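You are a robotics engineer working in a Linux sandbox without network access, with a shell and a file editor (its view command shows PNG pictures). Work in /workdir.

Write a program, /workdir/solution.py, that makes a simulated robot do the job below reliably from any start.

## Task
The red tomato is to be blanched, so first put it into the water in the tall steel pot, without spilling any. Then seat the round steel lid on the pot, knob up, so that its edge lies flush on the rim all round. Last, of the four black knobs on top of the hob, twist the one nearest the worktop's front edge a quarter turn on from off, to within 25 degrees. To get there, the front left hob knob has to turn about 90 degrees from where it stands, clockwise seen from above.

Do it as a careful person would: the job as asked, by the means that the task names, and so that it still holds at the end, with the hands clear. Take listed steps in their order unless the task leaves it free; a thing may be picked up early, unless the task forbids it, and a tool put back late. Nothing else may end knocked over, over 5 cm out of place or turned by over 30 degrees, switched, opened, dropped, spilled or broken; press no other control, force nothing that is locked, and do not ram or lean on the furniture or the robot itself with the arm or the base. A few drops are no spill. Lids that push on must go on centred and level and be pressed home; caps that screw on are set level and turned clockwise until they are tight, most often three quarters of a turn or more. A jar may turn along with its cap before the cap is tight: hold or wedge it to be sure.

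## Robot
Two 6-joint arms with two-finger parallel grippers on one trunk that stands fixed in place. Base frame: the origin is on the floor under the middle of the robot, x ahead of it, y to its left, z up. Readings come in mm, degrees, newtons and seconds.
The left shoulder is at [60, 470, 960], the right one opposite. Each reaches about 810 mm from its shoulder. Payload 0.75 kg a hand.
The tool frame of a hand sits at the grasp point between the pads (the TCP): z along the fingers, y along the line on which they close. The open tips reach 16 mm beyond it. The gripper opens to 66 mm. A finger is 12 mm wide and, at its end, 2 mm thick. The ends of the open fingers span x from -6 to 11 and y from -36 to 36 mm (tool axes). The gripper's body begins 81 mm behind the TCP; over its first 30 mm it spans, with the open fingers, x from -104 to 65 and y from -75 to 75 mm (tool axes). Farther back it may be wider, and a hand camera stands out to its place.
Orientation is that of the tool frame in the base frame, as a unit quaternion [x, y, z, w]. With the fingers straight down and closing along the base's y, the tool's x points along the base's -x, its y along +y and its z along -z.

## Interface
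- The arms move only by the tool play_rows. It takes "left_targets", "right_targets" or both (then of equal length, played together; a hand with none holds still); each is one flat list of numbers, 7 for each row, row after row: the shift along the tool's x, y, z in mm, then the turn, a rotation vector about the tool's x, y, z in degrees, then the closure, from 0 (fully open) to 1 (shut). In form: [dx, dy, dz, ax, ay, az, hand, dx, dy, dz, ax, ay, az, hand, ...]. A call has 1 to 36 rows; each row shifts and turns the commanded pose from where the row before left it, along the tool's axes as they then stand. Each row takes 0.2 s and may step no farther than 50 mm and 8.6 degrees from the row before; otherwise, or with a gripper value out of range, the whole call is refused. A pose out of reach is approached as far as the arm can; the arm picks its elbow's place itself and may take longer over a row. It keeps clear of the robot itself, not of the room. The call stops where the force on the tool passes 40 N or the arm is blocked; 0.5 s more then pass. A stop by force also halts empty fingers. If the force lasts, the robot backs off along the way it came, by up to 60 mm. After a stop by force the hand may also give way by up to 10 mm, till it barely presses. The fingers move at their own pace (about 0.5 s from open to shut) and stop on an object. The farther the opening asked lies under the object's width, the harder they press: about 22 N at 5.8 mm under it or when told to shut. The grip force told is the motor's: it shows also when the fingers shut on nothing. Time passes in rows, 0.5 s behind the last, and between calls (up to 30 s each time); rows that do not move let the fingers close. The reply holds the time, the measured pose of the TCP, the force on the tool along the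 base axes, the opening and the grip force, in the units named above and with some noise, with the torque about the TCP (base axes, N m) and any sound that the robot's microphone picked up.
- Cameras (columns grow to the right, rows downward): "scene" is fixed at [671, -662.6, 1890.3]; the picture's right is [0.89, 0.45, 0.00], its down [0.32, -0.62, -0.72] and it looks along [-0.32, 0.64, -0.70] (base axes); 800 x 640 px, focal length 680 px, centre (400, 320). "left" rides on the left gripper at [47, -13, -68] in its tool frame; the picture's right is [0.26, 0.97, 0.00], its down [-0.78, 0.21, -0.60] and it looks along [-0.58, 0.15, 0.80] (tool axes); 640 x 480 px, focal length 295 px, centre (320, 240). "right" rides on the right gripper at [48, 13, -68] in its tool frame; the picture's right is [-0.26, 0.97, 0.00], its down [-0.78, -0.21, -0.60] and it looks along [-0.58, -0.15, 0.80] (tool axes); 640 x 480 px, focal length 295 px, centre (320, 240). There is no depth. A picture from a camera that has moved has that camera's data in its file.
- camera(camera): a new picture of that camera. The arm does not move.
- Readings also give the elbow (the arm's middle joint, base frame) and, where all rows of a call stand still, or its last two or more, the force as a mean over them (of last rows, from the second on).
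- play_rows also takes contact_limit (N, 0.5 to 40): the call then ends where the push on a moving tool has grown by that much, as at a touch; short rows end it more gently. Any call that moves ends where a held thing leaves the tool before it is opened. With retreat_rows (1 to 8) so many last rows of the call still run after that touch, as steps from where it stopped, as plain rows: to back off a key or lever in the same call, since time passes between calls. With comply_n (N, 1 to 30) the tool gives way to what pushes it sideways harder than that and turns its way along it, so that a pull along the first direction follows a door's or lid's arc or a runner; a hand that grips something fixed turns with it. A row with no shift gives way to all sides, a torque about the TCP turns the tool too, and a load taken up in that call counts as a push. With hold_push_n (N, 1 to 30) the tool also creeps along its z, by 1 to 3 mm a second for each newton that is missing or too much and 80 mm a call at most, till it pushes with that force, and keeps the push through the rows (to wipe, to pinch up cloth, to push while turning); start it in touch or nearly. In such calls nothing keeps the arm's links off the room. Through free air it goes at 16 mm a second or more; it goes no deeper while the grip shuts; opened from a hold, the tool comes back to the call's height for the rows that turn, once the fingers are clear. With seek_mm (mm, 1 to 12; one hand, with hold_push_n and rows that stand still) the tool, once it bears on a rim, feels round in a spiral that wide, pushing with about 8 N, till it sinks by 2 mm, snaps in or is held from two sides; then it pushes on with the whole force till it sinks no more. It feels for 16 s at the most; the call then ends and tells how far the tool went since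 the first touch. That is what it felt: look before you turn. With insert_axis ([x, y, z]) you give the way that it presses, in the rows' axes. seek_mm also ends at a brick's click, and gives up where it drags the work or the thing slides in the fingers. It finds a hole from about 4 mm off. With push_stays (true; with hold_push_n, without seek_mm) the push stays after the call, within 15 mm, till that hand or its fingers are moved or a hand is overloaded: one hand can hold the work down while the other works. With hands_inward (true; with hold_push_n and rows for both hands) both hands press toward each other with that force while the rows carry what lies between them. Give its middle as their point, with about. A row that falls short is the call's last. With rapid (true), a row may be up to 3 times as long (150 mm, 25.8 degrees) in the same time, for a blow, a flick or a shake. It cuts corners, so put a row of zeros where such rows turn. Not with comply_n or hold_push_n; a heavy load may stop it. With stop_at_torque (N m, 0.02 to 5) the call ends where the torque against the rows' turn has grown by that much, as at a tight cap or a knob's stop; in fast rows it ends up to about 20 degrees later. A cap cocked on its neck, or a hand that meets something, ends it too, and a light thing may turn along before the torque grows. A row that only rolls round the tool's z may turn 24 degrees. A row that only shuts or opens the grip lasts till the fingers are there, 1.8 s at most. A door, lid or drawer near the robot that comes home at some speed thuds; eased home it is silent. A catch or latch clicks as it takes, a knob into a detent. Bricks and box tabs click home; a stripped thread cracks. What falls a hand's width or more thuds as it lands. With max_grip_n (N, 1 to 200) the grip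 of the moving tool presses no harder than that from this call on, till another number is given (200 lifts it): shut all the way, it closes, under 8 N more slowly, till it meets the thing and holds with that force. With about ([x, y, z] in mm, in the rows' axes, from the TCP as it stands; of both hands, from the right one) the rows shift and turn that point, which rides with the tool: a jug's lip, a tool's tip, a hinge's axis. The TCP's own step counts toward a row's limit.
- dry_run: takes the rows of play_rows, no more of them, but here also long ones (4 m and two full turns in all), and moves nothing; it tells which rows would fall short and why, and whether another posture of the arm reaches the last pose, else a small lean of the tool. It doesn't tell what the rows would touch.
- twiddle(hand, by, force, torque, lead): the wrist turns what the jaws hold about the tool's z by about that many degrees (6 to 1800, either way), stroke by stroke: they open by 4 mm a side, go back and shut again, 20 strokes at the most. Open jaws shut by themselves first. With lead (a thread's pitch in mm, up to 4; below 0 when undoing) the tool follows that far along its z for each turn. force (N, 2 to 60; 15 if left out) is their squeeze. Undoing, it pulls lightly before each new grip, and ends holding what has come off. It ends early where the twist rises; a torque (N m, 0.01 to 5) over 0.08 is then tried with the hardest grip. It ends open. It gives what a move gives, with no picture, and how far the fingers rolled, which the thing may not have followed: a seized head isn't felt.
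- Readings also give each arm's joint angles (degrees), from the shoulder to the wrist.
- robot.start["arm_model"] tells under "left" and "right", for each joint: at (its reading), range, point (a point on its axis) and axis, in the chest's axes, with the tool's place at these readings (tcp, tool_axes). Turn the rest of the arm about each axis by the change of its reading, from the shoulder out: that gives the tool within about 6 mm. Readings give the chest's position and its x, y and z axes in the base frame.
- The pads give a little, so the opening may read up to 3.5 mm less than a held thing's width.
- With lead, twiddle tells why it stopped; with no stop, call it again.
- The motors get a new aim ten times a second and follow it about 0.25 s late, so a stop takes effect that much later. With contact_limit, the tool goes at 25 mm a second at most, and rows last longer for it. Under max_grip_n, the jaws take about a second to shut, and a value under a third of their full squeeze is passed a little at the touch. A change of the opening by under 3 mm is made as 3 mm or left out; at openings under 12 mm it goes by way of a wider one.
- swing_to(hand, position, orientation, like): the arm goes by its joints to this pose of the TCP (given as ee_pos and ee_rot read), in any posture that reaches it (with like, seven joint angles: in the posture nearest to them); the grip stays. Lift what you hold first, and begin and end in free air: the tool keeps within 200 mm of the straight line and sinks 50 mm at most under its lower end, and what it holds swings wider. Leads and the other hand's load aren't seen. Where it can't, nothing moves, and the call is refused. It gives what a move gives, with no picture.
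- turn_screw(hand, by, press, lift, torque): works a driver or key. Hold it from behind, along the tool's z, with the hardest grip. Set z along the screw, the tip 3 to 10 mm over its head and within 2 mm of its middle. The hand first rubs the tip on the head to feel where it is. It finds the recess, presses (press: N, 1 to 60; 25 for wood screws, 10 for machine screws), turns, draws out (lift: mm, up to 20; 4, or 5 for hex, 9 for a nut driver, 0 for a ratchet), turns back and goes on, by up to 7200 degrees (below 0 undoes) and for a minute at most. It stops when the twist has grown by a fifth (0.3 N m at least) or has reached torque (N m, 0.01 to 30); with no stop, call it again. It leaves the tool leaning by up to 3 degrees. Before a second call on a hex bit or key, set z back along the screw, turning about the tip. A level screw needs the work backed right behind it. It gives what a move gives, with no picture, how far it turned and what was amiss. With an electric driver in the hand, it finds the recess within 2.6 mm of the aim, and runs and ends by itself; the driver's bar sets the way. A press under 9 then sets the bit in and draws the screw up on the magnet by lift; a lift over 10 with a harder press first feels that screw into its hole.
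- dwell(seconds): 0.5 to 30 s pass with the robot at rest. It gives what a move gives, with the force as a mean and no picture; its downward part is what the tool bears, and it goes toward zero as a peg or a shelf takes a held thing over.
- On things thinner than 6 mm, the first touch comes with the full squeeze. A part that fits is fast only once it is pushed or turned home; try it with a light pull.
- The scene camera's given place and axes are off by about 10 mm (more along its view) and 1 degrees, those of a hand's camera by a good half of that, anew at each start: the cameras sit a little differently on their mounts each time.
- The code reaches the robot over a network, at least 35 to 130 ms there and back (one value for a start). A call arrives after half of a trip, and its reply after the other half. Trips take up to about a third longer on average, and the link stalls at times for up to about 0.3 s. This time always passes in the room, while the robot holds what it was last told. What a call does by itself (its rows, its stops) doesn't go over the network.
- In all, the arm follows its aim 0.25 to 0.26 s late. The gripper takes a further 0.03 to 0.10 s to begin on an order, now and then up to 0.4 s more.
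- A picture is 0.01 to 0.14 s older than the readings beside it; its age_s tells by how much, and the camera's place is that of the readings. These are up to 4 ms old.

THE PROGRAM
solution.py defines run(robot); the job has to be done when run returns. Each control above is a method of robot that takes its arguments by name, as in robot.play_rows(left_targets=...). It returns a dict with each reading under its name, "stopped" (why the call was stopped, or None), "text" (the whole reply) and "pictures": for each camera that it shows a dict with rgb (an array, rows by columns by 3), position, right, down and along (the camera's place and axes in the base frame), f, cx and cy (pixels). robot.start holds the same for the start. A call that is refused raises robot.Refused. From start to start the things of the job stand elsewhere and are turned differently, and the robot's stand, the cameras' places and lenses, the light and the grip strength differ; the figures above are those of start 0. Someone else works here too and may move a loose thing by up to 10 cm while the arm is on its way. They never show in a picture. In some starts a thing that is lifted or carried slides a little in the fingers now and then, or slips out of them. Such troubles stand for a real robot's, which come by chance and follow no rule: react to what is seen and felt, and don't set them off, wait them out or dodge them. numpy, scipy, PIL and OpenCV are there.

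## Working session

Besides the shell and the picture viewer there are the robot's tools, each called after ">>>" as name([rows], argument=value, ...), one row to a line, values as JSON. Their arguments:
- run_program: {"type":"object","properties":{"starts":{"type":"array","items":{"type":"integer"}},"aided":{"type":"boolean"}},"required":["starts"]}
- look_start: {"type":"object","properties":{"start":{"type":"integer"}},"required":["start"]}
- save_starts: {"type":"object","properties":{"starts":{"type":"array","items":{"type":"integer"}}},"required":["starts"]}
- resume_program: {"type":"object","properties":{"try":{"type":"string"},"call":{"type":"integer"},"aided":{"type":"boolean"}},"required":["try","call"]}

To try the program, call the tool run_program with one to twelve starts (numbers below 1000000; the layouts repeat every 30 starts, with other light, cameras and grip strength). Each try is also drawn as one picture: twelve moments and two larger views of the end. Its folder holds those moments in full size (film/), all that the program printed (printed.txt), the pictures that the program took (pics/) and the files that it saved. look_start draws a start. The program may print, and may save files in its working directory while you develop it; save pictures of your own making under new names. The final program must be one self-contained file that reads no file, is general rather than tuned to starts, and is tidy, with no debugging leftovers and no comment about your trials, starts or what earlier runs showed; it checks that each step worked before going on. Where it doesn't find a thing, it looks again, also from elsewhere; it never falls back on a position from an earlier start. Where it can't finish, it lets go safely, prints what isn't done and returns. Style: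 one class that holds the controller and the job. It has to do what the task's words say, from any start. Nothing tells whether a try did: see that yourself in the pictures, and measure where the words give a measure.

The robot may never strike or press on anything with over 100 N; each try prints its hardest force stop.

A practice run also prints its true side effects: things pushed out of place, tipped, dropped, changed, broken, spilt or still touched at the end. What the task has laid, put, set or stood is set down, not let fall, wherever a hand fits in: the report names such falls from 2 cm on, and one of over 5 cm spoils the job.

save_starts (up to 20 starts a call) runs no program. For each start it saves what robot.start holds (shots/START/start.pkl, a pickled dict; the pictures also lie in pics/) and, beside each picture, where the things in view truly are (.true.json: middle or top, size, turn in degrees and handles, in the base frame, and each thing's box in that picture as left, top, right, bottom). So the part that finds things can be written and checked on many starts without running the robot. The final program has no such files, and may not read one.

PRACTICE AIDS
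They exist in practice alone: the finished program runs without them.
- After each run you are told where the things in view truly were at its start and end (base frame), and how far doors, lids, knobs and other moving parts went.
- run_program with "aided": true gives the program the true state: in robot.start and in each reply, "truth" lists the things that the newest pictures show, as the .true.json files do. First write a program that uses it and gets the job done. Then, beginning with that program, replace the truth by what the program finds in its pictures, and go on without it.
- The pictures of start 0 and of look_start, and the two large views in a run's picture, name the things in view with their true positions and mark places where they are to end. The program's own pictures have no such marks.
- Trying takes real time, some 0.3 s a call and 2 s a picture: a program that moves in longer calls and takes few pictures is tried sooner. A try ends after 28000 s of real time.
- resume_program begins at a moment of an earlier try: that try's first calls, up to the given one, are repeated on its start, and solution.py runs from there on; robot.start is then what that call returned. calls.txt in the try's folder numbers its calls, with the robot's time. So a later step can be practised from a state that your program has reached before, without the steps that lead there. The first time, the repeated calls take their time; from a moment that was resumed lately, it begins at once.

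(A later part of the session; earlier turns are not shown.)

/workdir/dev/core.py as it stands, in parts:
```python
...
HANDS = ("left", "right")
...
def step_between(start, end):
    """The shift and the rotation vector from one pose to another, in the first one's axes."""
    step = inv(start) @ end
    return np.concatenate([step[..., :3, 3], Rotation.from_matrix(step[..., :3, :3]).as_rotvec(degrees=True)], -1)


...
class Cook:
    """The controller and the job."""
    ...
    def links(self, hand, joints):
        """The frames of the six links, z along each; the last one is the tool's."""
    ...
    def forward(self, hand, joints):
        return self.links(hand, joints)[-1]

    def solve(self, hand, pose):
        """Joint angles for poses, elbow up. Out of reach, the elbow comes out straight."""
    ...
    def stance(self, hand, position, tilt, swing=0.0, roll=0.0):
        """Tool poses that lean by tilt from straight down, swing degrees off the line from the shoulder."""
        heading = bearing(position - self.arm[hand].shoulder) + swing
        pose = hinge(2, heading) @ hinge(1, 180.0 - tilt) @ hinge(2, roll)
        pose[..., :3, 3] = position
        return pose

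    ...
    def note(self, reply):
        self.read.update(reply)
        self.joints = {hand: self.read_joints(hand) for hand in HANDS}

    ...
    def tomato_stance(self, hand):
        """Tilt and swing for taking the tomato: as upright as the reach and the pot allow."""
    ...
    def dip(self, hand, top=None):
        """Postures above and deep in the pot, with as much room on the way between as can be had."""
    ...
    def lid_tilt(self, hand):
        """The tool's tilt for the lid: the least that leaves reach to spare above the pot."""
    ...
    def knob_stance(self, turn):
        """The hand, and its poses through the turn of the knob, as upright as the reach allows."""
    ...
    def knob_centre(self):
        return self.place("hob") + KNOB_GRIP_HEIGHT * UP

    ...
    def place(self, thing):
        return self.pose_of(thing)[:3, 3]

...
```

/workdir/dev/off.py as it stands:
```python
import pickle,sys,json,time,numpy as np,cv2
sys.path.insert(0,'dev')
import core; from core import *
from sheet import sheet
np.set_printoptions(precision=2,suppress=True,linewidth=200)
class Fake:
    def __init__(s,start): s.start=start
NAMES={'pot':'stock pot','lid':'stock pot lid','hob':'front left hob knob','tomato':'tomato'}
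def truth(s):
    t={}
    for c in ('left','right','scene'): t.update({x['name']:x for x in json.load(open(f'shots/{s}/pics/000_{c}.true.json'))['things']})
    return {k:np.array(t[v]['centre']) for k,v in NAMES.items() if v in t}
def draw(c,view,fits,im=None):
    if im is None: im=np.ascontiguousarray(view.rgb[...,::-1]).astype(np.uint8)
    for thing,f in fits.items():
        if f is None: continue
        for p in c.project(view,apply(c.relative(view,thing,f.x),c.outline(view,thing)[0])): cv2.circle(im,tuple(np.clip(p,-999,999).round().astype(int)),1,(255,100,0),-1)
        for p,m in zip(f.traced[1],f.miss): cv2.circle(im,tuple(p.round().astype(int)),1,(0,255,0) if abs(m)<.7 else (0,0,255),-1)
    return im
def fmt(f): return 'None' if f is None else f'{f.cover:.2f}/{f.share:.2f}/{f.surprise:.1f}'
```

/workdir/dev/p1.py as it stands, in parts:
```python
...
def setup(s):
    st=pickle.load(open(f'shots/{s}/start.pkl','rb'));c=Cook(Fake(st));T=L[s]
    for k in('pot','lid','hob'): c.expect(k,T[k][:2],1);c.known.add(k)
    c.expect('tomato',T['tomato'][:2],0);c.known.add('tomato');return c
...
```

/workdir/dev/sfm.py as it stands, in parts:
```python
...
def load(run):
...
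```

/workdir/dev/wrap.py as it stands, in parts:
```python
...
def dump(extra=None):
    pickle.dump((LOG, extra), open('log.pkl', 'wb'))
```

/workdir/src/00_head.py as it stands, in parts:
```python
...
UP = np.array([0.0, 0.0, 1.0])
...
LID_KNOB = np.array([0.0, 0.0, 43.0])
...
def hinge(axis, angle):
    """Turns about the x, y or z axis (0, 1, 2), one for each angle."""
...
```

```bash
cd /workdir && cat src/50_job.py; cat dev/mk.sh dev/wrap.py dev/job.py dev/sm.py dev/fr.py 2>/dev/null; ls runs
```

```text
    # -------------------------------------------------------------- handling

    def close_in(self, hand, thing, stages):
        """Go through the poses that stages() gives, looking again at each; False if the thing has gone from there."""
        self.travel(hand, self.solve(hand, stages()[0]))
        for stage in range(1, len(stages())):
            before = self.place(thing)
            seen = self.spot(self.look(hand), thing) or self.spot(self.look("scene"), thing)
            if not seen and thing != "hob" and stage == 1 or norm(self.place(thing) - before) > 15:
                return False
            goal = stages()[stage]
            if not (self.line(hand, goal) and self.settle(hand, goal, (2.5, 1.5, 2.5), goal[:3, :3])):
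                return False
        return True

    def holds(self, hand, width):
        return abs(self.read[hand + "_opening"] - width) < 0.22 * width

    def rise(self, hand, least=0.0):
        """Go straight up till all of the hand and its load is above the low things."""
        centres, radii = self.balls(hand, self.posture(hand))
        lack = max(LOW_THINGS_Z + 10 - np.min(centres[:, 2] - radii), least)
        return lack < 5 or self.line(hand, rigid(lack * UP) @ self.tool(hand), pace=16.0)

    def release(self, hand, closure=0.0):
        if hand == CARRIER and self.held is not None:
            lid, self.held = self.pose_of("lid"), None
            if not self.holds(hand, LID_KNOB_WIDTH):
                self.lid_has_fallen(lid[:3, 3])
            elif lid[2, 3] < LOW_THINGS_Z:
                self.expect("lid", lid[:2, 3], 5)
            else:
                self.reset("lid", [*lid[:3, 3], 0, 0, 0], [4, 4, 3, 2, 2, 0])
        self.bear(hand, 0.0)
        self.grip(hand, closure)
        self.load[hand] = np.zeros((0, 4))

    def withdraw(self, hand, closure=0.0):
        """Open the hand, and draw it back along its fingers and up."""
        self.release(hand, closure)
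        if self.room(hand, self.posture(hand)) < 20:
            self.line(hand, self.tool(hand) @ rigid((0, 0, -45)))
            self.rise(hand)

    def park(self, hand):
        self.travel(hand, self.solve(hand, self.stance(hand, self.arm[hand].shoulder + (240, 0, 280), 10)))

    # ------------------------------------------------------------ the survey

    def survey(self):
        """Find the things, and learn from them how arms and cameras truly stand."""
        view = self.view_of("scene", self.robot.start["pictures"]["scene"])
        if self.spot(view, "pot"):
            self.expect("hob", self.place("pot")[:2] - (70, 380), (120, 150))
        for thing in ("hob", "lid", "tomato"):
            self.spot(view, thing)
        for hand in HANDS:
            for tilt in (60, 72, 48):
                self.swing(hand, self.stance(hand, self.arm[hand].shoulder + (340, 0, 260), tilt))
                if self.spot(self.look(hand), "fingers"):
                    break
        for thing in ("pot", "lid", "hob"):
            self.find(CARRIER, thing)

    # ------------------------------------------------------------ the tomato

    def take_tomato(self):
        tilt, swing = self.tomato_stance(CARRIER)

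        def stages():
            grasp = self.stance(CARRIER, self.place("tomato"), tilt, swing)
            return [grasp @ rigid((0, 0, -back)) for back in (100, 45, 3)]

        if not self.close_in(CARRIER, "tomato", stages):
            return False
        self.grip(CARRIER, 1.0, max_grip_n=5.0)
        self.load[CARRIER] = np.array([(0, 0, 3, TOMATO_RADIUS + 2)])
        self.picked_at = self.tool(CARRIER)
        if self.holds(CARRIER, TOMATO_WIDTH):
            self.rise(CARRIER)
        return self.holds(CARRIER, TOMATO_WIDTH)

    def lower_tomato(self):
        """Take the tomato down into the water and let it go there; False if it left the hand before."""
        for _ in range(4):
            self.travel(CARRIER, self.dip(CARRIER)[0], pace=26.0)
            if not self.holds(CARRIER, TOMATO_WIDTH):
                self.release(CARRIER)
                return False
            before = self.place("pot")
            if not any([self.spot(self.look(camera), "pot") for camera in ("scene", CARRIER)]):
                self.find(CARRIER, "pot")
                continue
            high, deep, room = self.dip(CARRIER, self.posture(CARRIER))
            if norm(self.place("pot") - before) > 12 or room < 4:
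                continue
            self.drive(CARRIER, self.paced(CARRIER, np.linspace(high, deep, 12), 14.0))
            arrived = self.tool(CARRIER)[2, 3] < self.forward(CARRIER, deep)[2, 3] + 15
            kept = self.holds(CARRIER, TOMATO_WIDTH)
            if arrived or not kept:
                self.release(CARRIER)
            for _ in range(3):
                if self.drive(CARRIER, self.paced(CARRIER, np.linspace(self.posture(CARRIER), high, 12), 18.0)):
                    break
            if arrived or not kept:
                return kept
        raise GiveUp("the hand doesn't get into the pot")

    def tomato_in_pot(self):
        eyes = []
        for _ in range(3):
            floor = circle(50, 8, self.place("pot") * (1, 1, 0) + RELEASE_Z * UP)[0]
            self.travel(CARRIER, self.viewpoint(CARRIER, floor, 330, (60, 90), eyes))
            view = self.look(CARRIER)
            self.spot(view, "pot")
            if self.red_in_water(view):
                return True
            eyes.append(self.camera_pose(view)[:3, 3])
        return False

    def blanch_tomato(self):
        for _ in range(8):
            self.find(CARRIER, "tomato", 220)
            if not self.take_tomato():
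                self.withdraw(CARRIER)
                continue
            set_down = self.lower_tomato()
            if not self.spot(self.look("scene"), "tomato") and (self.tomato_in_pot() or set_down):
                return
        raise GiveUp("the tomato got away each time")

    # --------------------------------------------------------------- the lid

    def take_lid(self):
        tilt = self.lid_tilt(CARRIER)

        def stages():
            knob = apply(self.pose_of("lid"), [LID_KNOB])[0]
            hover = [(tilt, 45)] if self.pot_is_covered() else [(min(tilt, 30), 100), (tilt, 45)]
            return [self.stance(CARRIER, knob, lean) @ rigid((0, 0, -back)) for lean, back in hover + [(tilt, 0)]]

        if not self.close_in(CARRIER, "lid", stages):
            return False
        self.grip(CARRIER, 1.0, max_grip_n=200.0)
        if not self.holds(CARRIER, LID_KNOB_WIDTH):
            return False
        self.picked_at = self.tool(CARRIER)
        self.held = inv(self.picked_at) @ self.pose_of("lid")
        self.held[1, 3] -= apply(self.held, [LID_KNOB])[0, 1]  # the jaws centre the knob
        self.reset("lid", 0, [1.0, 0.7, 1.0, 1.0, 1.0, 1.0])
        ring = apply(self.held, circle(LID_RADIUS - 10, 36)[0])
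        self.load[CARRIER] = np.c_[ring, np.full(len(ring), 11.0)]
        self.bear(CARRIER, 1.0)
        self.rise(CARRIER, 25.0)
        return self.holds(CARRIER, LID_KNOB_WIDTH)

    def lid_has_fallen(self, place):
        if self.in_pot(place) and place[2] > RIM_Z - 30:
            self.reset("lid", [*place[:2], SEATED_Z + 3, 0, 0, 0], [20, 20, 5, 4, 4, 0])
        else:
            self.expect("lid", place[:2], 40)

    def lid_over_pot(self, gap):
        """The tool's pose that holds the lid level, this far above its seat."""
        grip = inv(self.tool(CARRIER)) @ self.pose_of("lid")
        seat = self.place("pot") + (SEATED_Z - RIM_Z + gap) * UP
        lid = self.stance(CARRIER, seat, np.degrees(np.arccos(-grip[2, 2]))) @ grip
        lid = rigid(turn=np.degrees(np.cross(lid[:3, 2], UP))) @ lid
        lid[:3, 3] = seat
        return lid @ inv(grip)

    def gauge_lid(self, cameras):
        """See how the lid hangs in the fingers now, and where the pot is."""
        at = STATE["lid"]
        self.P[at, at] += np.diag(np.square([3.0, 0.3, 3.0, 1.0, 3.0, 1.0]))
        self.P[STATE["pot"], STATE["pot"]] += np.diag(np.square([0.3, 0.3, 0, 0, 0, 0]))
        for camera in cameras:
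            view = self.look(camera)
            self.spot(view, "lid")
            self.spot(view, "pot")

    def place_lid(self):
        """Carry the lid over the pot, line it up there and set it down."""
        self.gauge_lid(["scene"])
        self.travel(CARRIER, self.solve(CARRIER, self.lid_over_pot(32)), pace=22.0, level=True)
        for _ in range(6):
            if not self.holds(CARRIER, LID_KNOB_WIDTH):
                return
            self.gauge_lid(["scene", WATCHER])
            off, lean = self.place("lid") - self.place("pot"), np.degrees(norm(self.pose_of("lid")[:2, 2]))
            if norm(off[:2]) < 2 and off[2] < 24 and lean < 1.2:
                break
            goal = self.lid_over_pot(13 if norm(off[:2]) < 15 else 32)
            self.line(CARRIER, goal, pace=8.0)
            self.settle(CARRIER, goal, (1.2, 1.2, 3.0), np.eye(3))
        self.line(CARRIER, self.lid_over_pot(0), pace=4.0, learn=False)
        self.bear(CARRIER, -0.8)
        for _ in range(5):
            off = (self.place("pot") - self.place("lid")) * (1, 1, 0)
            if norm(off) < 1.0:
                break
            centred = self.refine(CARRIER, self.posture(CARRIER), rigid(off) @ self.tool(CARRIER))
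            self.drive(CARRIER, [centred], learn=False)

    def lid_is_seated(self, leeway):
        """Whether the lid lies centred, level and all the way down, as seen from several sides."""
        if not self.pot_is_covered():
            return False
        for camera in ("scene", WATCHER):
            self.spot(self.look(camera), "lid")
        off, lean = self.place("lid") - self.place("pot"), np.degrees(norm(self.pose_of("lid")[:2, 2]))
        return norm(off[:2]) < 2.5 * leeway and lean < 0.55 * leeway and self.place("lid")[2] < SEATED_Z + 2 * leeway

    def seat_lid(self):
        self.find(CARRIER, "lid")
        self.find(WATCHER, "hob")
        rim = circle(RIM_RADIUS, 12, self.place("pot") + 10 * UP)[0]
        self.travel(WATCHER, self.viewpoint(WATCHER, rim, 400, (32, 45)))
        self.spot(self.look(WATCHER), "pot")
        for attempt in range(8):
            if self.take_lid():
                self.place_lid()
            self.withdraw(CARRIER)
            self.find(CARRIER, "lid")
            if self.lid_is_seated(leeway=1 + 0.08 * attempt):
                return
        raise GiveUp("the lid won't lie flush")

    # -------------------------------------------------------------- the knob

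    def read_knob(self, hand, expected):
        """The knob's angle; one that isn't as expected has to show in two views. None if it can't be read."""
        eyes, angles = [], [expected]
        for _ in range(4):
            angle = self.knob_angle(self.find(hand, "hob", 190, eyes))
            if angle is not None:
                if np.any(np.abs(np.subtract(angles, angle)) < 10):
                    return angle
                angles.append(angle)
        return None

    def twist_knob(self, turn):
        """Grip the knob and turn it clockwise; how far the fingers turned with it."""
        hand, stance = self.knob_stance(turn)
        if hand == CARRIER:
            self.park(WATCHER)
        self.find(hand, "hob", 190)
        self.grip(hand, 0.25)

        def stages():
            return [self.stance(hand, self.knob_centre(), *stance) @ rigid((0, 0, -back)) for back in (45, 0)]

        turned = 0.0
        if self.close_in(hand, "hob", stages):
            self.grip(hand, 1.0, max_grip_n=200.0)
            if self.holds(hand, KNOB_WIDTH):
                path, first = [self.posture(hand)], self.tool(hand)
                for angle in np.linspace(0, turn, 16)[1:]:
                    pose = hinge(2, -angle) @ first
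                    pose[:3, 3] = first[:3, 3]
                    path.append(self.refine(hand, path[-1], pose))
                self.drive(hand, self.paced(hand, np.array(path), 27.0), learn=False)
                turned = -bearing(self.tool(hand)[:3, :3] @ first[0, :3])
        self.withdraw(hand, 0.25)
        if hand == CARRIER:
            self.park(hand)
        return turned

    def turn_knob(self):
        self.park(CARRIER)
        angle = 0.0
        for _ in range(4):
            angle += self.twist_knob(90 - angle)
            seen = self.read_knob(WATCHER, angle)
            angle = angle if seen is None else seen
            if abs(angle - 90) < 13:
                if seen is None:
                    print("The knob was turned, but its pointer couldn't be read.")
                return
        raise GiveUp("the knob stands at %.0f degrees" % angle)

    # --------------------------------------------------------------- the job

    def let_go(self):
        """Put back what is still in the hand, and open both."""
        if len(self.load[CARRIER]) and self.read[CARRIER + "_opening"] > 10:
            try:
                self.travel(CARRIER, self.solve(CARRIER, rigid(50 * UP) @ self.picked_at), 22.0, level=True)
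                self.line(CARRIER, self.picked_at)
            except GiveUp:
                print("There is no way back to where the load was picked up.")
        for hand in HANDS:
            self.withdraw(hand)

    def work(self):
        steps = [(self.blanch_tomato, "the tomato isn't in the pot"), (self.seat_lid, "the lid isn't seated"),
                 (self.turn_knob, "the knob isn't turned a quarter on")]
        try:
            self.survey()
            while steps:
                steps[0][0]()
                del steps[0]
        except (GiveUp, self.robot.Refused) as trouble:
            print("Stopped, as %s. Not done: %s." % (trouble, "; ".join(undone for _, undone in steps)))
            self.let_go()
        for hand in HANDS:
            try:
                self.park(hand)
            except (GiveUp, self.robot.Refused) as trouble:
                print("The %s hand stays where it is, as %s." % (hand, trouble))
#!/bin/bash
cd /workdir; ./dev/build.sh; cat dev/core.py dev/wrap.py dev/job.py > solution.py; python3 -m py_compile solution.py; rm -rf __pycache__


import pickle, time
np.set_printoptions(precision=2, suppress=True, linewidth=220)
LOG = []
OUT = open('out.txt', 'w')
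def say(*a):
    print(*a, file=OUT, flush=True)
class Spy:
    def __init__(s, robot):
        s._r = robot; s.start = robot.start; s.Refused = robot.Refused; s.cook = None; s.n = 0
        LOG.append(('start', {}, robot.start, None))
    def __getattr__(s, name):
        def call(**kw):
            rep = getattr(s._r, name)(**kw); s.n += 1
            LOG.append((name, kw, rep, s.cook and s.cook.x.copy()))
            if rep.get('stopped'): say('STOPPED', s.n, rep['stopped'], '|', rep['text'][:600])
            return rep
        return call
def dump(extra=None):
    pickle.dump((LOG, extra), open('log.pkl', 'wb'))
NAMES={'pot':'stock pot','lid':'stock pot lid','hob':'front left hob knob','tomato':'tomato'}
class Dev(Cook):
    V = []; T = {}; last = None
    def truth(s):
        t = LOG[-1][2].get('truth') or []
        if isinstance(t, dict): t = t.get('things', [])
        for x in t:
            for k, v in NAMES.items():
                if x['name'] == v: s.T[k] = np.array(x.get('centre', x.get('top')))
    def note(s, r):
        super().note(r); s.truth()
    def view_of(s, camera, picture):
        s.truth(); v = super().view_of(camera, picture); v.n = s.robot.n; return v
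    def match(s, view, thing):
        f = super().match(view, thing); s.last.append(f); return f
    def spot(s, view, thing):
        s.last = []; before = pickle.dumps({k: v for k, v in s.__dict__.items() if k not in ('robot', 'read', 'last')})
        p0 = s.place(thing) if thing != 'fingers' else 0
        ok = super().spot(view, thing)
        o = '  %d see %s %s %s ' % (view.n, view.camera, thing, 'ok' if ok else 'NO') + ' '.join('None' if f is None else '%.2f/%.2f/%.1f' % (f.cover, f.share, f.surprise) for f in s.last)
        if thing != 'fingers' and ok:
            o += ' moved %s' % (s.place(thing) - p0).round(1)
            if thing in s.T: o += ' err %s' % (s.place(thing) - s.T[thing] * [1, 1, thing == 'lid']).round(1)
            if thing == 'lid': o += ' tilt %s' % np.degrees(s.pose_of('lid')[:2, 2]).round(1)
            if thing == 'lid' and s.place('lid')[2] > 1100: o += ' rel %s' % (s.place('lid') - s.place('pot')).round(1)
        say(o); s.V.append((view.n, view.camera, thing, ok, before, s.last, getattr(view, 'opening', None))); return ok
    def knob_angle(s, view):
        a = super().knob_angle(view); say('  knob angle', a); return a
    def drive(s, hand, path, **kw):
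        goal = s.forward(hand, path[-1]); ok = super().drive(hand, path, **kw); t = s.tool(hand)
        say(s.robot.n, 't%.0f' % s.read['clock'], hand, 'rows', len(path), 'to', goal[:3, 3].round(), 'tilt %.0f' % np.degrees(np.arccos(-goal[2, 2])), 'miss', (t[:3, 3] - goal[:3, 3]).round(1), 'F', np.round(s.read[hand + '_wrist_force']), 'w', s.read[hand + '_opening'], '' if ok else 'FAILED')
        return ok
    def grip(s, hand, closure, **kw):
        r = super().grip(hand, closure, **kw); say(s.robot.n, 'grip', hand, closure, s.read[hand + '_opening'], s.read[hand + '_grasp_force']); return r
def traced(name):
    def f(s, *a, **k):
        say('==', name, *[x for x in a if isinstance(x, str)]); r = getattr(Cook, name)(s, *a, **k)
        if isinstance(r, (bool, np.bool_)): say('==', name, '->', r)
        return r
    return f
for _n in 'survey find take_tomato lower_tomato tomato_in_pot seat_lid take_lid place_lid lid_is_seated turn_knob twist_knob withdraw park let_go'.split():
    if hasattr(Cook, _n): setattr(Dev, _n, traced(_n))
def run(robot):
    spy = Spy(robot); c = spy.cook = Dev(spy)
    try:
        c.work()
    except Exception as e:
        import traceback; say(traceback.format_exc()); print('CRASH', repr(e)[:150])
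    finally:
        say('end', spy.n, c.read['clock'], 'cpu', time.process_time()); dump(c.V)
import pickle,sys,re,glob,numpy as np
for d in sorted(sum([glob.glob(f'runs/{a}*') for a in sys.argv[1:]],[])):
    try: LOG,V=pickle.load(open(d+'/log.pkl','rb'))
    except Exception as e: print(d,'no log');continue
    T=open(d+'/out.txt').read().split('\n');o=d[5:]+': '
    cnt=lambda k:sum(l.startswith('== '+k) and '->' not in l for l in T)
    o+=f"tom{cnt('take_tomato')} lid{cnt('take_lid')} knob{cnt('twist_knob')} "
    R=[l[2] for l in LOG if 'clock' in l[2]]
    o+='F%.0f el%.0f '%(max(np.linalg.norm(r[h+'_wrist_force']) for r in R for h in('left','right')),min(r[h+'_joint angles'][3] for r in R for h in('left','right')))
    o+='w'+'/'.join(l.split()[4] for l in T if ' grip ' in l and l.split()[3]=='1.0')+' '
    i=[k for k,l in enumerate(T) if ' grip left 0.0' in l]
    for k in i:
        m=re.search(r'to \[ *(-?[\d.]+) +(-?[\d.]+) +([\d.]+)\].*miss (\[.*?\])',T[k-1])
        if m: o+=f'rel z{m[3]}{re.sub(" +"," ",m[4])} '
    o+='ang'+'/'.join(l.split()[-1][:5] for l in T if 'knob angle' in l)+' '
    k=[k for k,l in enumerate(T) if l.startswith('== lid_is_seated ->')]
    for kk in k:
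        l=[l for l in T[:kk] if ' rel [' in l]
        if l: o+=T[kk].split()[-1][0]+re.sub(' +',' ',l[-1][l[-1].index(' tilt'):])+' '
    tl=[t for l in LOG for t in l[2].get('truth',[]) if t['name']=='stock pot lid']
    if tl: o+=str(tl[-1]['foot_top_z']).replace('.0','')+' '
    o+='NO:'+','.join(l.split()[0]+l.split()[2][0]+'-'+l.split()[3][:3] for l in T if ' see ' in l and ' NO' in l and 'scene tomato' not in l)
    o+=' '+' '.join(f'{n}:{l[2]["text"].split("heard: ")[1].split(chr(10))[0]}' for n,l in enumerate(LOG) if 'heard' in l[2].get('text','') and 'click' not in l[2]['text'])
    print(o)
    for l in T:
        if 'STOPPED' in l: print('   ',l[:75])
        elif 'FAILED' in l or '-> False' in l: print('   ',l[:120])
        m=re.search(r'moved \[(.*?)\]',l)
        if m and int(l.split()[0])>12 and 'right hob' not in l and np.linalg.norm(np.array(m[1].split(),float))>8: print('   ',re.sub(' +',' ',l)[:110])
    p=open(d+'/printed.txt').read().strip()
    if p: print('    PRINTED',p[-160:])
import pickle,glob,sys,numpy as np
for f in sys.argv[1:]:
    L=pickle.load(open(f+'/log.pkl','rb'));L=L[0] if isinstance(L,tuple) else L
    R=[];last={}
    for l in L:
        r=l[2] if len(l)>2 else l[1]
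        if 'clock' not in r: continue
        for h in('left','right'):
            q=r[h+'_joint angles']
            if h in last and np.abs(np.array(q)-last[h]).max()>.3: R.append((q[3],np.linalg.norm(r[h+'_wrist_force'])))
            last[h]=np.array(q)
    if not R: continue
    R=np.array(R);o=f+' '
    for a,b in((0,25),(25,32),(32,40),(40,50),(50,60),(60,80),(80,170)):
        m=(R[:,0]>=a)&(R[:,0]<b);o+=f'| {a}: '+(f'{R[m,1].max():.0f} n{m.sum()} ' if m.any() else '- ')
    print(o)
003_start3
004_start20
004_start3
004_start33
005_start0
006_start0
007_start0
008_start0
009_start1
009_start19
009_start4
009_start8
010_start10
011_start11
011_start16
011_start2
011_start21
011_start25
011_start28
011_start29
011_start5
```

```bash
cd /workdir && cat dev/build.sh dev/p1.py | head -60; cat > dev/f2.py <<'E'
import sys,pickle,glob,numpy as np
sys.path.insert(0,'dev')
from core import *
np.set_printoptions(precision=2,suppress=True,linewidth=200)
class R: pass
def jac(c,h,q):
    T=c.forward(h,q);Ts=c.forward(h,q+0.001*np.eye(6))
    s=step_between(T,Ts)*1000
    v=s[:,:3]@T[:3,:3].T/1000*180/np.pi; w=s[:,3:]@T[:3,:3].T
    return np.c_[v,w]   # rows joints: tau = J@[F,T]
rows=[]
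for d in sorted(glob.glob('runs/0*')):
    try: L=pickle.load(open(d+'/log.pkl','rb'))
    except: continue
    L=L[0] if isinstance(L,tuple) else L
    if len(L[0])<3 or L[0][0]!='start': continue
    r=R();r.start=L[0][2];c=Cook(r);last={h:c.joints[h] for h in HANDS}
    for n,l in enumerate(L[1:],1):
        rep=l[2]
        if 'clock' not in rep or 'left_ee_pos' not in rep: continue
        c.note(rep)
        for h in HANDS:
            q=c.joints[h];dq=q-last[h];last[h]=q
            if np.abs(dq).max()<1: continue
            w=np.r_[rep[h+'_wrist_force'],rep[h+'_torque']]
            reach=norm((c.links(h,q)[3][:3,3]-c.arm[h].shoulder)[:2])
            rows.append((d,n,h,q,dq,w,jac(c,h,q)@w,reach,rep[h+'_opening'],rep['stopped'],jac(c,h,q)))
pickle.dump(rows,open('dev/f2.pkl','wb'))
if __name__=='__main__':
  for r in rows:
    if ('start28' in r[0] and r[3][2]<60) or r[9]: print(r[0][5:],r[1],r[2][0],'q',r[3].round(),'dq',r[4].round(),'F%.0f'%norm(r[5][:3]),'tau',r[6],'%.0f'%r[7],'S' if r[9] else '')
E
./dev/mk.sh; python3 dev/f2.py
```

```text
#!/bin/bash
cd /workdir; cat src/*.py > dev/core.py
from off import *
L=pickle.load(open('dev/layouts.pkl','rb'))
def setup(s):
    st=pickle.load(open(f'shots/{s}/start.pkl','rb'));c=Cook(Fake(st));T=L[s]
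    for k in('pot','lid','hob'): c.expect(k,T[k][:2],1);c.known.add(k)
    c.expect('tomato',T['tomato'][:2],0);c.known.add('tomato');return c
if __name__=='__main__':
  for s in map(int,sys.argv[1:]):
    c=setup(s);t0=time.time();o=f'{s} '
    st=c.tomato_stance('left');o+=f"tom {st.round()} {c.usable('left',c.stance('left',c.tomato,*st),floor=900):.0f} "
    c.load['left']=np.array([(0,0,4,33.)]);t1=time.time()
    hi,de,room=c.dip('left');F=c.forward('left',de);G=c.forward('left',hi)
    o+=f"dip {(F[:3,3]-c.place('pot')*[1,1,0]).round()} tilt {np.degrees(np.arccos(-F[2,2])):.0f} q {de.round()} room {room:.0f} top {np.degrees(np.arccos(-G[2,2])):.0f} t{time.time()-t1:.1f} "
    c.load['left']=np.zeros((0,4));t=c.lid_tilt('left');o+=f"lid {t} p{c.solve('left',c.stance('left',c.place('lid')+LID_KNOB,t))[4]:.0f} "
    h,b=c.knob_stance(90);o+=f'knob {h} {b.round()} t{time.time()-t0:.1f}';print(o,flush=True)
005_start0 144 l q [ -61.   31.   66.   -3.   95. -116.] dq [  3.  -4.  37.  -8. -30. -51.] F4 tau [-0.38  0.03  0.98 -0.23  1.05 -0.02] 503 S
011_start16 49 l q [  9. -14. 105.  -2.  39.   2.] dq [ -2.   4. -18.  -1.  13.   1.] F2 tau [-0.54 -0.16 -0.32 -0.09 -0.13  0.04] 284 S
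011_start21 68 r q [56. 43. 44. -1. 92. 83.] dq [ 1. -0.  0. -1. -0. 73.] F20 tau [ 0.09 -4.22 -5.64 -0.   -3.69  0.06] 547 S
011_start25 48 l q [  4. -15. 101.   2.  41.  -1.] dq [ -3.   6. -26.   1.  19.  -1.] F2 tau [ 0.09 -0.62 -0.91 -0.04 -0.26 -0.05] 281 S
011_start28 5 l q [-29.  12.  49. -34.  66. -99.] dq [-29.  45. -60. -35.  20. -98.] F30 tau [-2.17  2.74  6.6   0.76  5.43  0.08] 381 
011_start28 9 l q [ -48.   23.   53.  -22.   41. -100.] dq [-61.  22. -27.   3. -24.  -8.] F27 tau [-1.89  0.85  5.34  0.21  4.47  0.1 ] 465 
011_start28 11 l q [-57.  32.  44.   4.  70. -94.] dq [-9.  9. -8. 26. 28.  7.] F13 tau [ 1.16  0.33  2.56  0.17  2.61 -0.1 ] 502 
011_start28 13 l q [-60.  36.  51.  22.  56. -38.] dq [ -4.   4.   7.  18. -13.  56.] F5 tau [ 0.63 -2.41 -0.84  0.14  0.32 -0.13] 524 
011_start28 15 l q [-59.  46.  42.  20.  55. -36.] dq [  2.  10. -10.  -1.  -1.   2.] F32 tau [ 1.78  2.24  6.22 -0.1   5.47  0.04] 557 
011_start28 19 l q [-57.  56.  28.  19.  58. -33.] dq [  1.  11. -14.  -2.   3.   3.] F38 tau [2.57 4.05 6.65 0.12 6.32 0.06] 582 
011_start28 21 l q [-57.  58.  25.  18.  60. -32.] dq [ 0.  1. -2. -0.  2.  0.] F36 tau [ 2.45  4.02  6.22  0.14  6.1  -0.01] 583 
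011_start28 22 l q [-56.  49.  27.  15.  55. -27.] dq [ 2. -8.  2. -3. -5.  5.] F35 tau [ 2.53  3.86  6.12  0.1   5.69 -0.04] 557 S
011_start28 24 l q [-55.  45.  28.  14.  54. -26.] dq [ 1. -4.  1. -1. -1.  1.] F38 tau [ 2.33  4.91  7.27 -0.    6.37 -0.01] 540 S
011_start28 26 l q [-55.  43.  29.  14.  53. -26.] dq [ 0. -1.  0. -0. -1.  0.] F18 tau [-1.25 -3.52 -4.03 -0.08 -2.97 -0.  ] 534 S
011_start28 28 l q [-56.  42.  30.  14.  53. -26.] dq [-1. -1.  1.  0.  0. -0.] F37 tau [1.43 3.89 6.71 0.03 6.11 0.06] 529 S
011_start28 30 l q [-57.  58.  15.  17.  68. -29.] dq [ -1.  16. -15.   3.  14.  -3.] F12 tau [ 0.38 -0.55  0.62 -0.01  1.64 -0.04] 571 
011_start28 31 l q [-57.  58.  23.  18.  60. -32.] dq [-0.  1.  8.  1. -8. -2.] F17 tau [0.93 0.95 2.38 0.13 2.87 0.05] 583 
011_start28 33 l q [-58.  47.  38.  20.  55. -35.] dq [ -1. -12.  14.   2.  -4.  -3.] F36 tau [ 1.66  3.35  6.98 -0.23  5.96  0.03] 557 S
011_start28 34 l q [-58.  47.  36.  20.  56. -35.] dq [ 0.  0. -2. -0.  1.  1.] F24 tau [ 1.42  3.73  5.4  -0.27  4.15 -0.04] 557 
011_start28 36 l q [-59.  45.  36.  20.  57. -34.] dq [-0. -2.  0. -1.  1.  1.] F34 tau [ 1.22  3.63  7.07 -0.48  6.4  -0.05] 549 S
```

```bash
cd /workdir && cat > dev/f3.py <<'E'
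import sys,pickle,numpy as np
sys.path.insert(0,'dev')
from core import *
np.set_printoptions(precision=2,suppress=True,linewidth=200)
rows=pickle.load(open('dev/f2.pkl','rb'))
class R: pass
r=R();r.start=pickle.load(open('shots/0/start.pkl','rb'));c=Cook(r)
def jw(h,q):
    p=c.links(h,q)[3][:3,3];ps=c.links(h,q+0.001*np.eye(6))[3][:,:3,3]
    return (ps-p)[:3]*180/np.pi
print(c.arm['left'].lengths,c.arm['left'].bend)
for r in rows:
    if ('start28' in r[0] ) or r[9]: print(r[1],r[2][0],'q',r[3][[1,2,4]].round(),'dq',r[4][[0,1,2,4]].round(),'F%.0f'%norm(r[5][:3]),'T',r[5][3:],'tauw',jw(r[2],r[3])@r[5][:3],'%.0f'%r[7],'S' if r[9] else '')
A=np.array([np.r_[r[3][2],r[7],jw(r[2],r[3])@r[5][:3],norm(r[5][:3])] for r in rows])
for a,b in((0,25),(25,32),(32,40),(40,50),(50,60),(60,80),(80,170)):
    m=(A[:,0]>=a)&(A[:,0]<b);print(a,m.sum(),np.percentile(A[m,2:],[2,98],axis=0).T.round(1).tolist())
E
python3 dev/f3.py
```

```text
[0, 0, np.float64(305.82388722923525), np.float64(300.00554994866343), 0, np.float64(199.70252877717897)] [  0.    11.24 -11.24   0.     0.     0.  ]
144 l q [31. 66. 95.] dq [  3.  -4.  37. -30.] F4 T [0.26 0.22 0.02] tauw [-0.39 -1.02 -0.08] 503 S
49 l q [-14. 105.  39.] dq [ -2.   4. -18.  13.] F2 T [0.07 0.03 0.02] tauw [-0.37 -0.02 -0.18] 284 S
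68 r q [43. 44. 92.] dq [ 1. -0.  0. -0.] F20 T [-0.03  0.01 -0.06] tauw [ 0.09 -0.54 -1.95] 547 S
48 l q [-15. 101.  41.] dq [ -3.   6. -26.  19.] F2 T [-0.09  0.18 -0.02] tauw [ 0.07 -0.35 -0.64] 281 S
1 l q [-33. 109.  46.] dq [ -0. -14.  18. -63.] F15 T [-0.1   0.33 -0.03] tauw [ 0.41  1.52 -2.51] 175 
3 r q [-34. 109.  46.] dq [ -0. -14.  18. -63.] F13 T [0.06 0.44 0.  ] tauw [-0.17  1.29 -2.12] 174 
5 l q [12. 49. 66.] dq [-29.  45. -60.  20.] F30 T [-0.14 -0.28  0.19] tauw [-0.06 -1.89  1.97] 381 
7 l q [ 1. 80. 66.] dq [ 43. -11.  31.   0.] F19 T [ 0.06 -0.3   0.15] tauw [-0.47  3.55 -1.32] 362 
9 l q [23. 53. 41.] dq [-61.  22. -27. -24.] F27 T [ 0.37  0.12 -0.11] tauw [-0.41 -3.33  1.16] 465 
11 l q [32. 44. 70.] dq [-9.  9. -8. 28.] F13 T [0.03 0.18 0.04] tauw [ 0.78 -2.26 -0.03] 502 
13 l q [36. 51. 56.] dq [ -4.   4.   7. -13.] F5 T [-0.07  0.14  0.05] tauw [ 0.28 -2.61 -1.05] 524 
15 l q [46. 42. 55.] dq [  2.  10. -10.  -1.] F32 T [-0.04 -0.14 -0.02] tauw [ 0.01 -2.94  1.04] 557 
19 l q [56. 28. 58.] dq [  1.  11. -14.   3.] F38 T [-0.18 -0.25 -0.1 ] tauw [ 0.51 -1.93  0.67] 582 
21 l q [58. 25. 60.] dq [ 0.  1. -2.  2.] F36 T [-0.24 -0.27 -0.04] tauw [ 0.45 -1.75  0.45] 583 
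22 l q [49. 27. 55.] dq [ 2. -8.  2. -5.] F35 T [-0.3  -0.13 -0.11] tauw [ 0.98 -1.61  0.65] 557 S
24 l q [45. 28. 54.] dq [ 1. -4.  1. -1.] F38 T [-0.25 -0.11 -0.14] tauw [ 0.81 -1.26  1.09] 540 S
26 l q [43. 29. 53.] dq [ 0. -1.  0. -1.] F18 T [0.24 0.28 0.  ] tauw [-0.49 -0.65 -1.16] 534 S
28 l q [42. 30. 53.] dq [-1. -1.  1.  0.] F37 T [ 0.   -0.14  0.03] tauw [ 0.04 -2.05  0.77] 529 S
30 l q [58. 15. 68.] dq [ -1.  16. -15.  14.] F12 T [-0.3  -0.07 -0.14] tauw [-0.12 -2.11 -0.93] 571 
31 l q [58. 23. 60.] dq [-0.  1.  8. -8.] F17 T [ 0.04 -0.06  0.  ] tauw [ 0.   -1.77 -0.34] 583 
33 l q [47. 38. 55.] dq [ -1. -12.  14.  -4.] F36 T [-0.21 -0.23 -0.09] tauw [-0.19 -2.31  1.33] 557 S
34 l q [47. 36. 56.] dq [ 0.  0. -2.  1.] F24 T [-0.29 -0.16 -0.1 ] tauw [ 0.15 -0.21  1.46] 557 
36 l q [45. 36. 57.] dq [-0. -2.  0.  1.] F34 T [0.21 0.29 0.07] tauw [-0.59 -2.47  0.96] 549 S
38 l q [-20.  77. 111.] dq [ 62. -65.  41.  54.] F18 T [ 0.12 -0.3   0.11] tauw [-0.33  2.95 -1.27] 203 
39 r q [-18.  74. 115.] dq [  0.  16. -36.  70.] F18 T [-0.08 -0.43 -0.04] tauw [ 0.05 -0.67  2.47] 210 
0 34 [[-0.6, 0.7], [-2.2, 5.3], [-1.0, 2.4], [3.9, 34.1]]
25 44 [[-0.7, 0.9], [-4.3, 4.0], [-1.2, 1.6], [8.6, 37.7]]
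32 35 [[-1.0, 0.6], [-2.8, 4.9], [-1.7, 2.0], [5.2, 38.0]]
40 109 [[-0.8, 0.7], [-2.9, 5.9], [-1.9, 3.1], [4.9, 37.0]]
50 83 [[-0.8, 0.7], [-3.2, 5.5], [-2.5, 3.0], [5.3, 34.8]]
60 139 [[-0.8, 0.6], [-2.8, 4.7], [-2.2, 2.7], [3.6, 26.1]]
80 208 [[-0.6, 0.6], [-2.5, 4.5], [-2.5, 3.8], [4.3, 19.3]]
```

```bash
cd /workdir && cat > dev/f4.py <<'E'
exec(open('dev/f3.py').read().split('print(c.arm')[0])
from scipy.optimize import least_squares
D=[r for r in rows if not r[9] and min(abs(r[4][1]),abs(r[4][2]))>2.5 and r[8]>60]
J=np.array([jw(r[2],r[3]) for r in D]);F=np.array([r[5][:3] for r in D]);S=np.sign([r[4][:3] for r in D]);Q=np.array([r[3] for r in D]);RE=np.array([r[7] for r in D])/1000
fe=0.3*np.sin(np.radians(Q[:,1]+Q[:,2]))
def model(p):
    tau=np.c_[-S[:,0]*p[0], -S[:,1]*(p[1]+p[2]*RE)+p[3]*RE, -S[:,2]*(p[4]+p[5]*fe)+p[6]*fe]
    A=J.transpose(0,2,1)
    return np.linalg.solve(A@J+p[7]**2*np.eye(3),A@tau[...,None])[...,0],tau
s=least_squares(lambda p:(model(p)[0]-F).ravel(),[.5,1,5,1,1,3,0,.04],loss='soft_l1',f_scale=2)
print(s.x.round(3),np.median(np.abs(s.fun)),len(D))
M=model(s.x)[0]
for ss in(-1,1):
  for se in(-1,1):
    o=f'sh{ss} el{se}: '
    for a,b in((0,25),(25,32),(32,40),(40,50),(50,60),(60,70),(70,90),(90,170)):
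        m=(Q[:,2]>=a)&(Q[:,2]<b)&(S[:,1]==ss)&(S[:,2]==se)
        o+=f'| {a}: '+(f'{np.median(norm(F[m],axis=1)):.0f}/{norm(F[m],axis=1).max():.0f} m{np.median(norm(M[m],axis=1)):.0f} n{m.sum()} ' if m.any() else '- ')
    print(o)
E
python3 dev/f4.py
```

```text
[0.19 1.11 3.95 1.2  1.49 1.72 0.4  0.05] 1.1114061180751729 280
sh-1 el-1: | 0: - | 25: - | 32: 34/34 m7 n2 | 40: 9/21 m7 n6 | 50: 12/18 m7 n6 | 60: 7/9 m7 n7 | 70: 7/9 m7 n6 | 90: 6/9 m7 n3 
sh-1 el1: | 0: - | 25: 35/36 m34 n2 | 32: 36/36 m34 n1 | 40: 24/32 m29 n7 | 50: 26/27 m24 n6 | 60: 23/26 m21 n13 | 70: 18/22 m18 n29 | 90: 13/18 m13 n65 
sh1 el-1: | 0: 13/24 m11 n3 | 25: 32/38 m30 n7 | 32: 23/31 m30 n2 | 40: 28/32 m26 n21 | 50: 23/27 m23 n14 | 60: 21/24 m21 n12 | 70: 18/23 m17 n21 | 90: 13/16 m14 n9 
sh1 el1: | 0: - | 25: 12/12 m7 n1 | 32: - | 40: 7/7 m7 n2 | 50: 5/5 m7 n1 | 60: 6/7 m6 n5 | 70: 6/7 m6 n3 | 90: 7/9 m6 n26 
```

```bash
cd /workdir && cat > dev/p2.py <<'E'
from p1 import *
for s in map(int,sys.argv[1:]):
    c=setup(s);h='left';o=f'{s:2d} '
    st=c.tomato_stance(h);q=c.solve(h,c.stance(h,c.place('tomato'),*st));o+=f"tom t{st[0]:.0f} s{st[1]:.0f} e{q[2]:.0f} r{c.room(h,q,floor=901):.0f} | "
    c.load[h]=np.array([(0,0,3,33.)])
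    hi,de,room=c.dip(h);F=c.forward(h,de)
    o+=f"dip z{F[2,3]:.0f} e{hi[2]:.0f}/{de[2]:.0f} r{room:.0f} | "
    c.load[h]=np.zeros((0,4));t=c.lid_tilt(h)
    o+=f"lid t{t:.0f} e{c.solve(h,c.stance(h,c.place('lid')+LID_KNOB,t))[2]:.0f} p{c.solve(h,c.stance(h,c.place('lid')+LID_KNOB,t))[4]:.0f} over e{c.solve(h,c.stance(h,c.place('pot')+LID_KNOB+36*UP,t))[2]:.0f}/{c.solve(h,c.stance(h,c.place('pot')+LID_KNOB+4*UP,t))[2]:.0f} | "
    h,b=c.knob_stance(90);first=c.stance(h,c.knob_centre(),*b);T=hinge(2,-np.linspace(0,90,7))@first;T[:,:3,3]=c.knob_centre();e=c.solve(h,T)[:,2]
    o+=f'knob {h[0]} {b.round()} e{e.min():.0f}';print(o,flush=True)
E
cd dev && (seq 0 29 | xargs -P 4 -n 4 python3 p2.py | sort -n); nproc
```

```text
2Traceback (most recent call last):
  File "/workdir/dev/p2.py", line 1, in <module>
    from p1 import *
  File "/workdir/dev/p1.py", line 2, in <module>
    L=pickle.load(open('dev/layouts.pkl','rb'))
                  ~~~~^^^^^^^^^^^^^^^^^^^^^^^^
FileNotFoundError: [Errno 2] No such file or directory: 'dev/layouts.pkl'
Traceback (most recent call last):
  File "/workdir/dev/p2.py", line 1, in <module>
    from p1 import *
  File "/workdir/dev/p1.py", line 2, in <module>
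    L=pickle.load(open('dev/layouts.pkl','rb'))
                  ~~~~^^^^^^^^^^^^^^^^^^^^^^^^
FileNotFoundError: [Errno 2] No such file or directory: 'dev/layouts.pkl'
Traceback (most recent call last):
  File "/workdir/dev/p2.py", line 1, in <module>
    from p1 import *
  File "/workdir/dev/p1.py", line 2, in <module>
    L=pickle.load(open('dev/layouts.pkl','rb'))
                  ~~~~^^^^^^^^^^^^^^^^^^^^^^^^
FileNotFoundError: [Errno 2] No such file or directory: 'dev/layouts.pkl'
Traceback (most recent call last):
  File "/workdir/dev/p2.py", line 1, in <module>
    from p1 import *
  File "/workdir/dev/p1.py", line 2, in <module>
    L=pickle.load(open('dev/layouts.pkl','rb'))
                  ~~~~^^^^^^^^^^^^^^^^^^^^^^^^
FileNotFoundError: [Errno 2] No such file or directory: 'dev/layouts.pkl'
Traceback (most recent call last):
  File "/workdir/dev/p2.py", line 1, in <module>
    from p1 import *
  File "/workdir/dev/p1.py", line 2, in <module>
    L=pickle.load(open('dev/layouts.pkl','rb'))
                  ~~~~^^^^^^^^^^^^^^^^^^^^^^^^
FileNotFoundError: [Errno 2] No such file or directory: 'dev/layouts.pkl'
Traceback (most recent call last):
  File "/workdir/dev/p2.py", line 1, in <module>
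    from p1 import *
  File "/workdir/dev/p1.py", line 2, in <module>
    L=pickle.load(open('dev/layouts.pkl','rb'))
                  ~~~~^^^^^^^^^^^^^^^^^^^^^^^^
FileNotFoundError: [Errno 2] No such file or directory: 'dev/layouts.pkl'
Traceback (most recent call last):
  File "/workdir/dev/p2.py", line 1, in <module>
    from p1 import *
  File "/workdir/dev/p1.py", line 2, in <module>
    L=pickle.load(open('dev/layouts.pkl','rb'))
                  ~~~~^^^^^^^^^^^^^^^^^^^^^^^^
FileNotFoundError: [Errno 2] No such file or directory: 'dev/layouts.pkl'
Traceback (most recent call last):
  File "/workdir/dev/p2.py", line 1, in <module>
    from p1 import *
  File "/workdir/dev/p1.py", line 2, in <module>
    L=pickle.load(open('dev/layouts.pkl','rb'))
                  ~~~~^^^^^^^^^^^^^^^^^^^^^^^^
FileNotFoundError: [Errno 2] No such file or directory: 'dev/layouts.pkl'
```

```bash
cd /workdir && export OMP_NUM_THREADS=1 OPENBLAS_NUM_THREADS=1; (seq 0 29 | xargs -P 2 -n 15 python3 dev/p2.py 2>&1 | sort -n); python3 -c "
import pickle,numpy as np
L=pickle.load(open('dev/layouts.pkl','rb'))
for k in ('tomato','pot','lid','hob'):
    A=np.array([L[s][k][:2] for s in range(30)]);print(k,A.min(0),A.max(0))"
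```

```text
 0 tom t15 s34 e110 r37 | dip z972 e78/105 r23 | lid t29 e111 p41 over e70/79 | knob r [ 1. 39. 49.] e43
 1 tom t15 s-0 e113 r37 | dip z972 e69/74 r22 | lid t33 e95 p40 over e41/55 | knob l [  7.  46. -50.] e40
 2 tom t42 s41 e67 r26 | dip z972 e61/69 r22 | lid t35 e111 p33 over e41/54 | knob r [ 0.  7. -7.] e71
 3 tom t15 s-0 e64 r37 | dip z972 e62/63 r21 | lid t39 e141 p29 over e43/55 | knob r [ 0.  3. -3.] e95
 4 tom t16 s12 e41 r37 | dip z988 e41/29 r9 | lid t60 e125 p-6 over e40/52 | knob r [ 0.  8. -6.] e71
 5 tom t15 s-0 e64 r37 | dip z972 e84/69 r22 | lid t35 e139 p35 over e40/54 | knob r [ 0.  3. -4.] e95
 6 tom t9 s-0 e54 r37 | dip z972 e73/99 r24 | lid t29 e124 p40 over e62/72 | knob r [ 0.  3. -3.] e96
 7 tom t15 s-0 e64 r37 | dip z972 e61/85 r23 | lid t29 e130 p41 over e47/60 | knob r [ 0.  3. -3.] e96
 8 tom t48 s31 e55 r27 | dip z995 e42/28 r10 | lid t62 e120 p-8 over e40/52 | knob r [14. 26.  5.] e40
 9 tom t15 s4 e64 r37 | dip z972 e47/83 r22 | lid t29 e127 p40 over e44/57 | knob r [ 0.  3. -4.] e95
10 tom t15 s-0 e64 r37 | dip z972 e63/78 r22 | lid t31 e133 p39 over e42/55 | knob r [ 0.  3. -3.] e96
11 tom t40 s43 e81 r26 | dip z972 e67/85 r23 | lid t29 e129 p41 over e48/60 | knob r [ 0.  3. -4.] e95
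12 tom t17 s22 e41 r37 | dip z972 e55/57 r18 | lid t42 e116 p23 over e42/55 | knob r [ 0.  7. -7.] e71
13 tom t15 s48 e56 r37 | dip z972 e69/89 r24 | lid t29 e135 p42 over e52/63 | knob r [ 0.  3. -4.] e95
14 tom t17 s20 e41 r37 | dip z972 e51/76 r22 | lid t32 e102 p39 over e41/54 | knob r [ 0.  8. -6.] e71
15 tom t30 s43 e53 r27 | dip z973 e37/58 r19 | lid t41 e111 p25 over e41/54 | knob r [ 0.  8. -6.] e71
16 tom t16 s-0 e41 r37 | dip z972 e65/44 r11 | lid t49 e133 p11 over e42/54 | knob r [ 0.  7. -7.] e71
17 tom t42 s41 e68 r26 | dip z972 e62/70 r22 | lid t35 e117 p32 over e41/55 | knob r [ 0.  8. -6.] e71
18 tom t15 s50 e55 r37 | dip z972 e86/94 r23 | lid t29 e134 p42 over e59/69 | knob r [ 0.  3. -3.] e95
19 tom t56 s62 e75 r28 | dip z972 e73/84 r22 | lid t29 e126 p40 over e47/59 | knob r [ 0.  3. -3.] e95
20 tom t15 s-0 e64 r37 | dip z972 e51/63 r21 | lid t39 e129 p26 over e43/55 | knob r [ 0.  3. -3.] e96
21 tom t15 s-0 e112 r37 | dip z972 e83/95 r25 | lid t29 e118 p40 over e59/69 | knob r [ 1. 32. 42.] e43
22 tom t15 s-0 e64 r37 | dip z972 e83/86 r22 | lid t29 e112 p41 over e47/59 | knob r [ 0.  3. -4.] e95
23 tom t28 s55 e65 r27 | dip z972 e64/93 r23 | lid t29 e121 p40 over e55/66 | knob r [ 0.  3. -4.] e95
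24 tom t34 s47 e74 r27 | dip z972 e69/86 r23 | lid t29 e108 p42 over e47/59 | knob r [ 0.  3. -4.] e95
25 tom t16 s0 e41 r37 | dip z981 e53/42 r13 | lid t51 e136 p8 over e41/53 | knob r [ 0.  6. -8.] e71
26 tom t15 s26 e62 r37 | dip z972 e42/60 r19 | lid t40 e134 p25 over e41/54 | knob r [ 0.  3. -3.] e96
27 tom t33 s49 e72 r27 | dip z972 e77/90 r23 | lid t29 e129 p41 over e51/63 | knob r [ 0.  3. -3.] e96
28 tom t42 s19 e28 r38 | dip z995 e46/28 r10 | lid t62 e110 p-5 over e41/52 | knob r [ 3. 25.  2.] e43
29 tom t32 s26 e28 r37 | dip z984 e53/36 r9 | lid t58 e117 p-1 over e41/53 | knob r [16. 22.  2.] e40
tomato [294. -89.] [494. 211.]
pot [409. 121.] [625. 417.]
lid [350. 449.] [613. 743.]
hob [ 375. -268.] [575.  32.]
```

```bash
cd /workdir && python3 - <<'E'
import json,glob
f=sorted(glob.glob('shots/28/pics/*scene*.true.json'))[0]
d=json.load(open(f)); d=d if isinstance(d,list) else d.get('things',d)
for t in d:
    if t['name'] in('stock pot','tomato') or 'water' in t['name']: print(t)
E
ls runs/011_start28; cat >> dev/f4.py <<'E'
runs=sorted({r[0] for r in D})
for d in runs:
    o=d[5:]
    for h in HANDS:
        m=np.array([r[0]==d and r[2]==h for r in D])&(S[:,1]*S[:,2]<0)
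        if m.sum()>1: o+=f' {h} {np.median(norm(F[m],axis=1)/norm(M[m],axis=1)):.2f} n{m.sum()}'
    print(o)
for e in (20,25,28,32,36,40,45,50,55,60):
    o=f'{e}'
    for sh,se in((-1,1),(1,-1)):
        q=np.array([0,60-e/2,e,0,50,0.]);J=jw('left',q)[None];S=np.array([[1,sh,se]]);RE=np.array([norm((c.links('left',q)[3][:3,3]-c.arm['left'].shoulder)[:2])/1000]);fe=0.3*np.sin(np.radians([q[1]+q[2]]))
        o+=' %.0f'%norm(model(s.x)[0])
    print(o,end=' | ')
E
python3 dev/f4.py | tail -n +6
```

```text
{'name': 'tomato', 'centre': [494.0, -89.0, 955.0], 'size': [62.0, 62.0, 50.0], 'yaw': -91.0, 'tilt': 6, 'foot_top_z': [926.0, 984.0], 'box': [370, 442, 412, 483]}
{'name': 'stock pot', 'centre': [620.0, 133.0, 1032.0], 'size': [308.0, 243.0, 191.0], 'yaw': 9.0, 'tilt': 0, 'foot_top_z': [936.0, 1127.0], 'handles': [[768.0, 157.0, 1097.0], [472.0, 109.0, 1097.0]], 'box': [370, 223, 570, 410]}
calls.txt
film
film.png
log.pkl
out.txt
pics
printed.txt
solution.py
005_start0 left 1.13 n9 right 0.98 n4
006_start0 left 1.03 n2
007_start0 left 1.02 n11 right 0.99 n2
008_start0 left 0.98 n9 right 1.01 n7
009_start1 left 1.04 n8 right 1.09 n2
009_start19 left 0.97 n6 right 1.07 n2
009_start4 left 1.01 n14 right 1.00 n2
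009_start8 left 0.94 n18 right 1.03 n2
010_start10 left 1.13 n23 right 1.15 n3
011_start11 left 0.97 n6 right 0.90 n2
011_start16 left 1.06 n9 right 1.03 n2
011_start2 left 1.09 n4 right 0.79 n2
011_start21 left 1.01 n7 right 1.12 n4
011_start25 left 1.02 n12 right 0.90 n3
011_start28 left 1.09 n8 right 1.03 n2
011_start29 left 1.02 n14 right 1.02 n2
011_start5 left 0.93 n9 right 1.24 n2
20 25 22 | 25 32 29 | 28 34 30 | 32 35 31 | 36 35 31 | 40 33 30 | 45 31 28 | 50 29 26 | 55 27 24 | 60 26 23 | 
```

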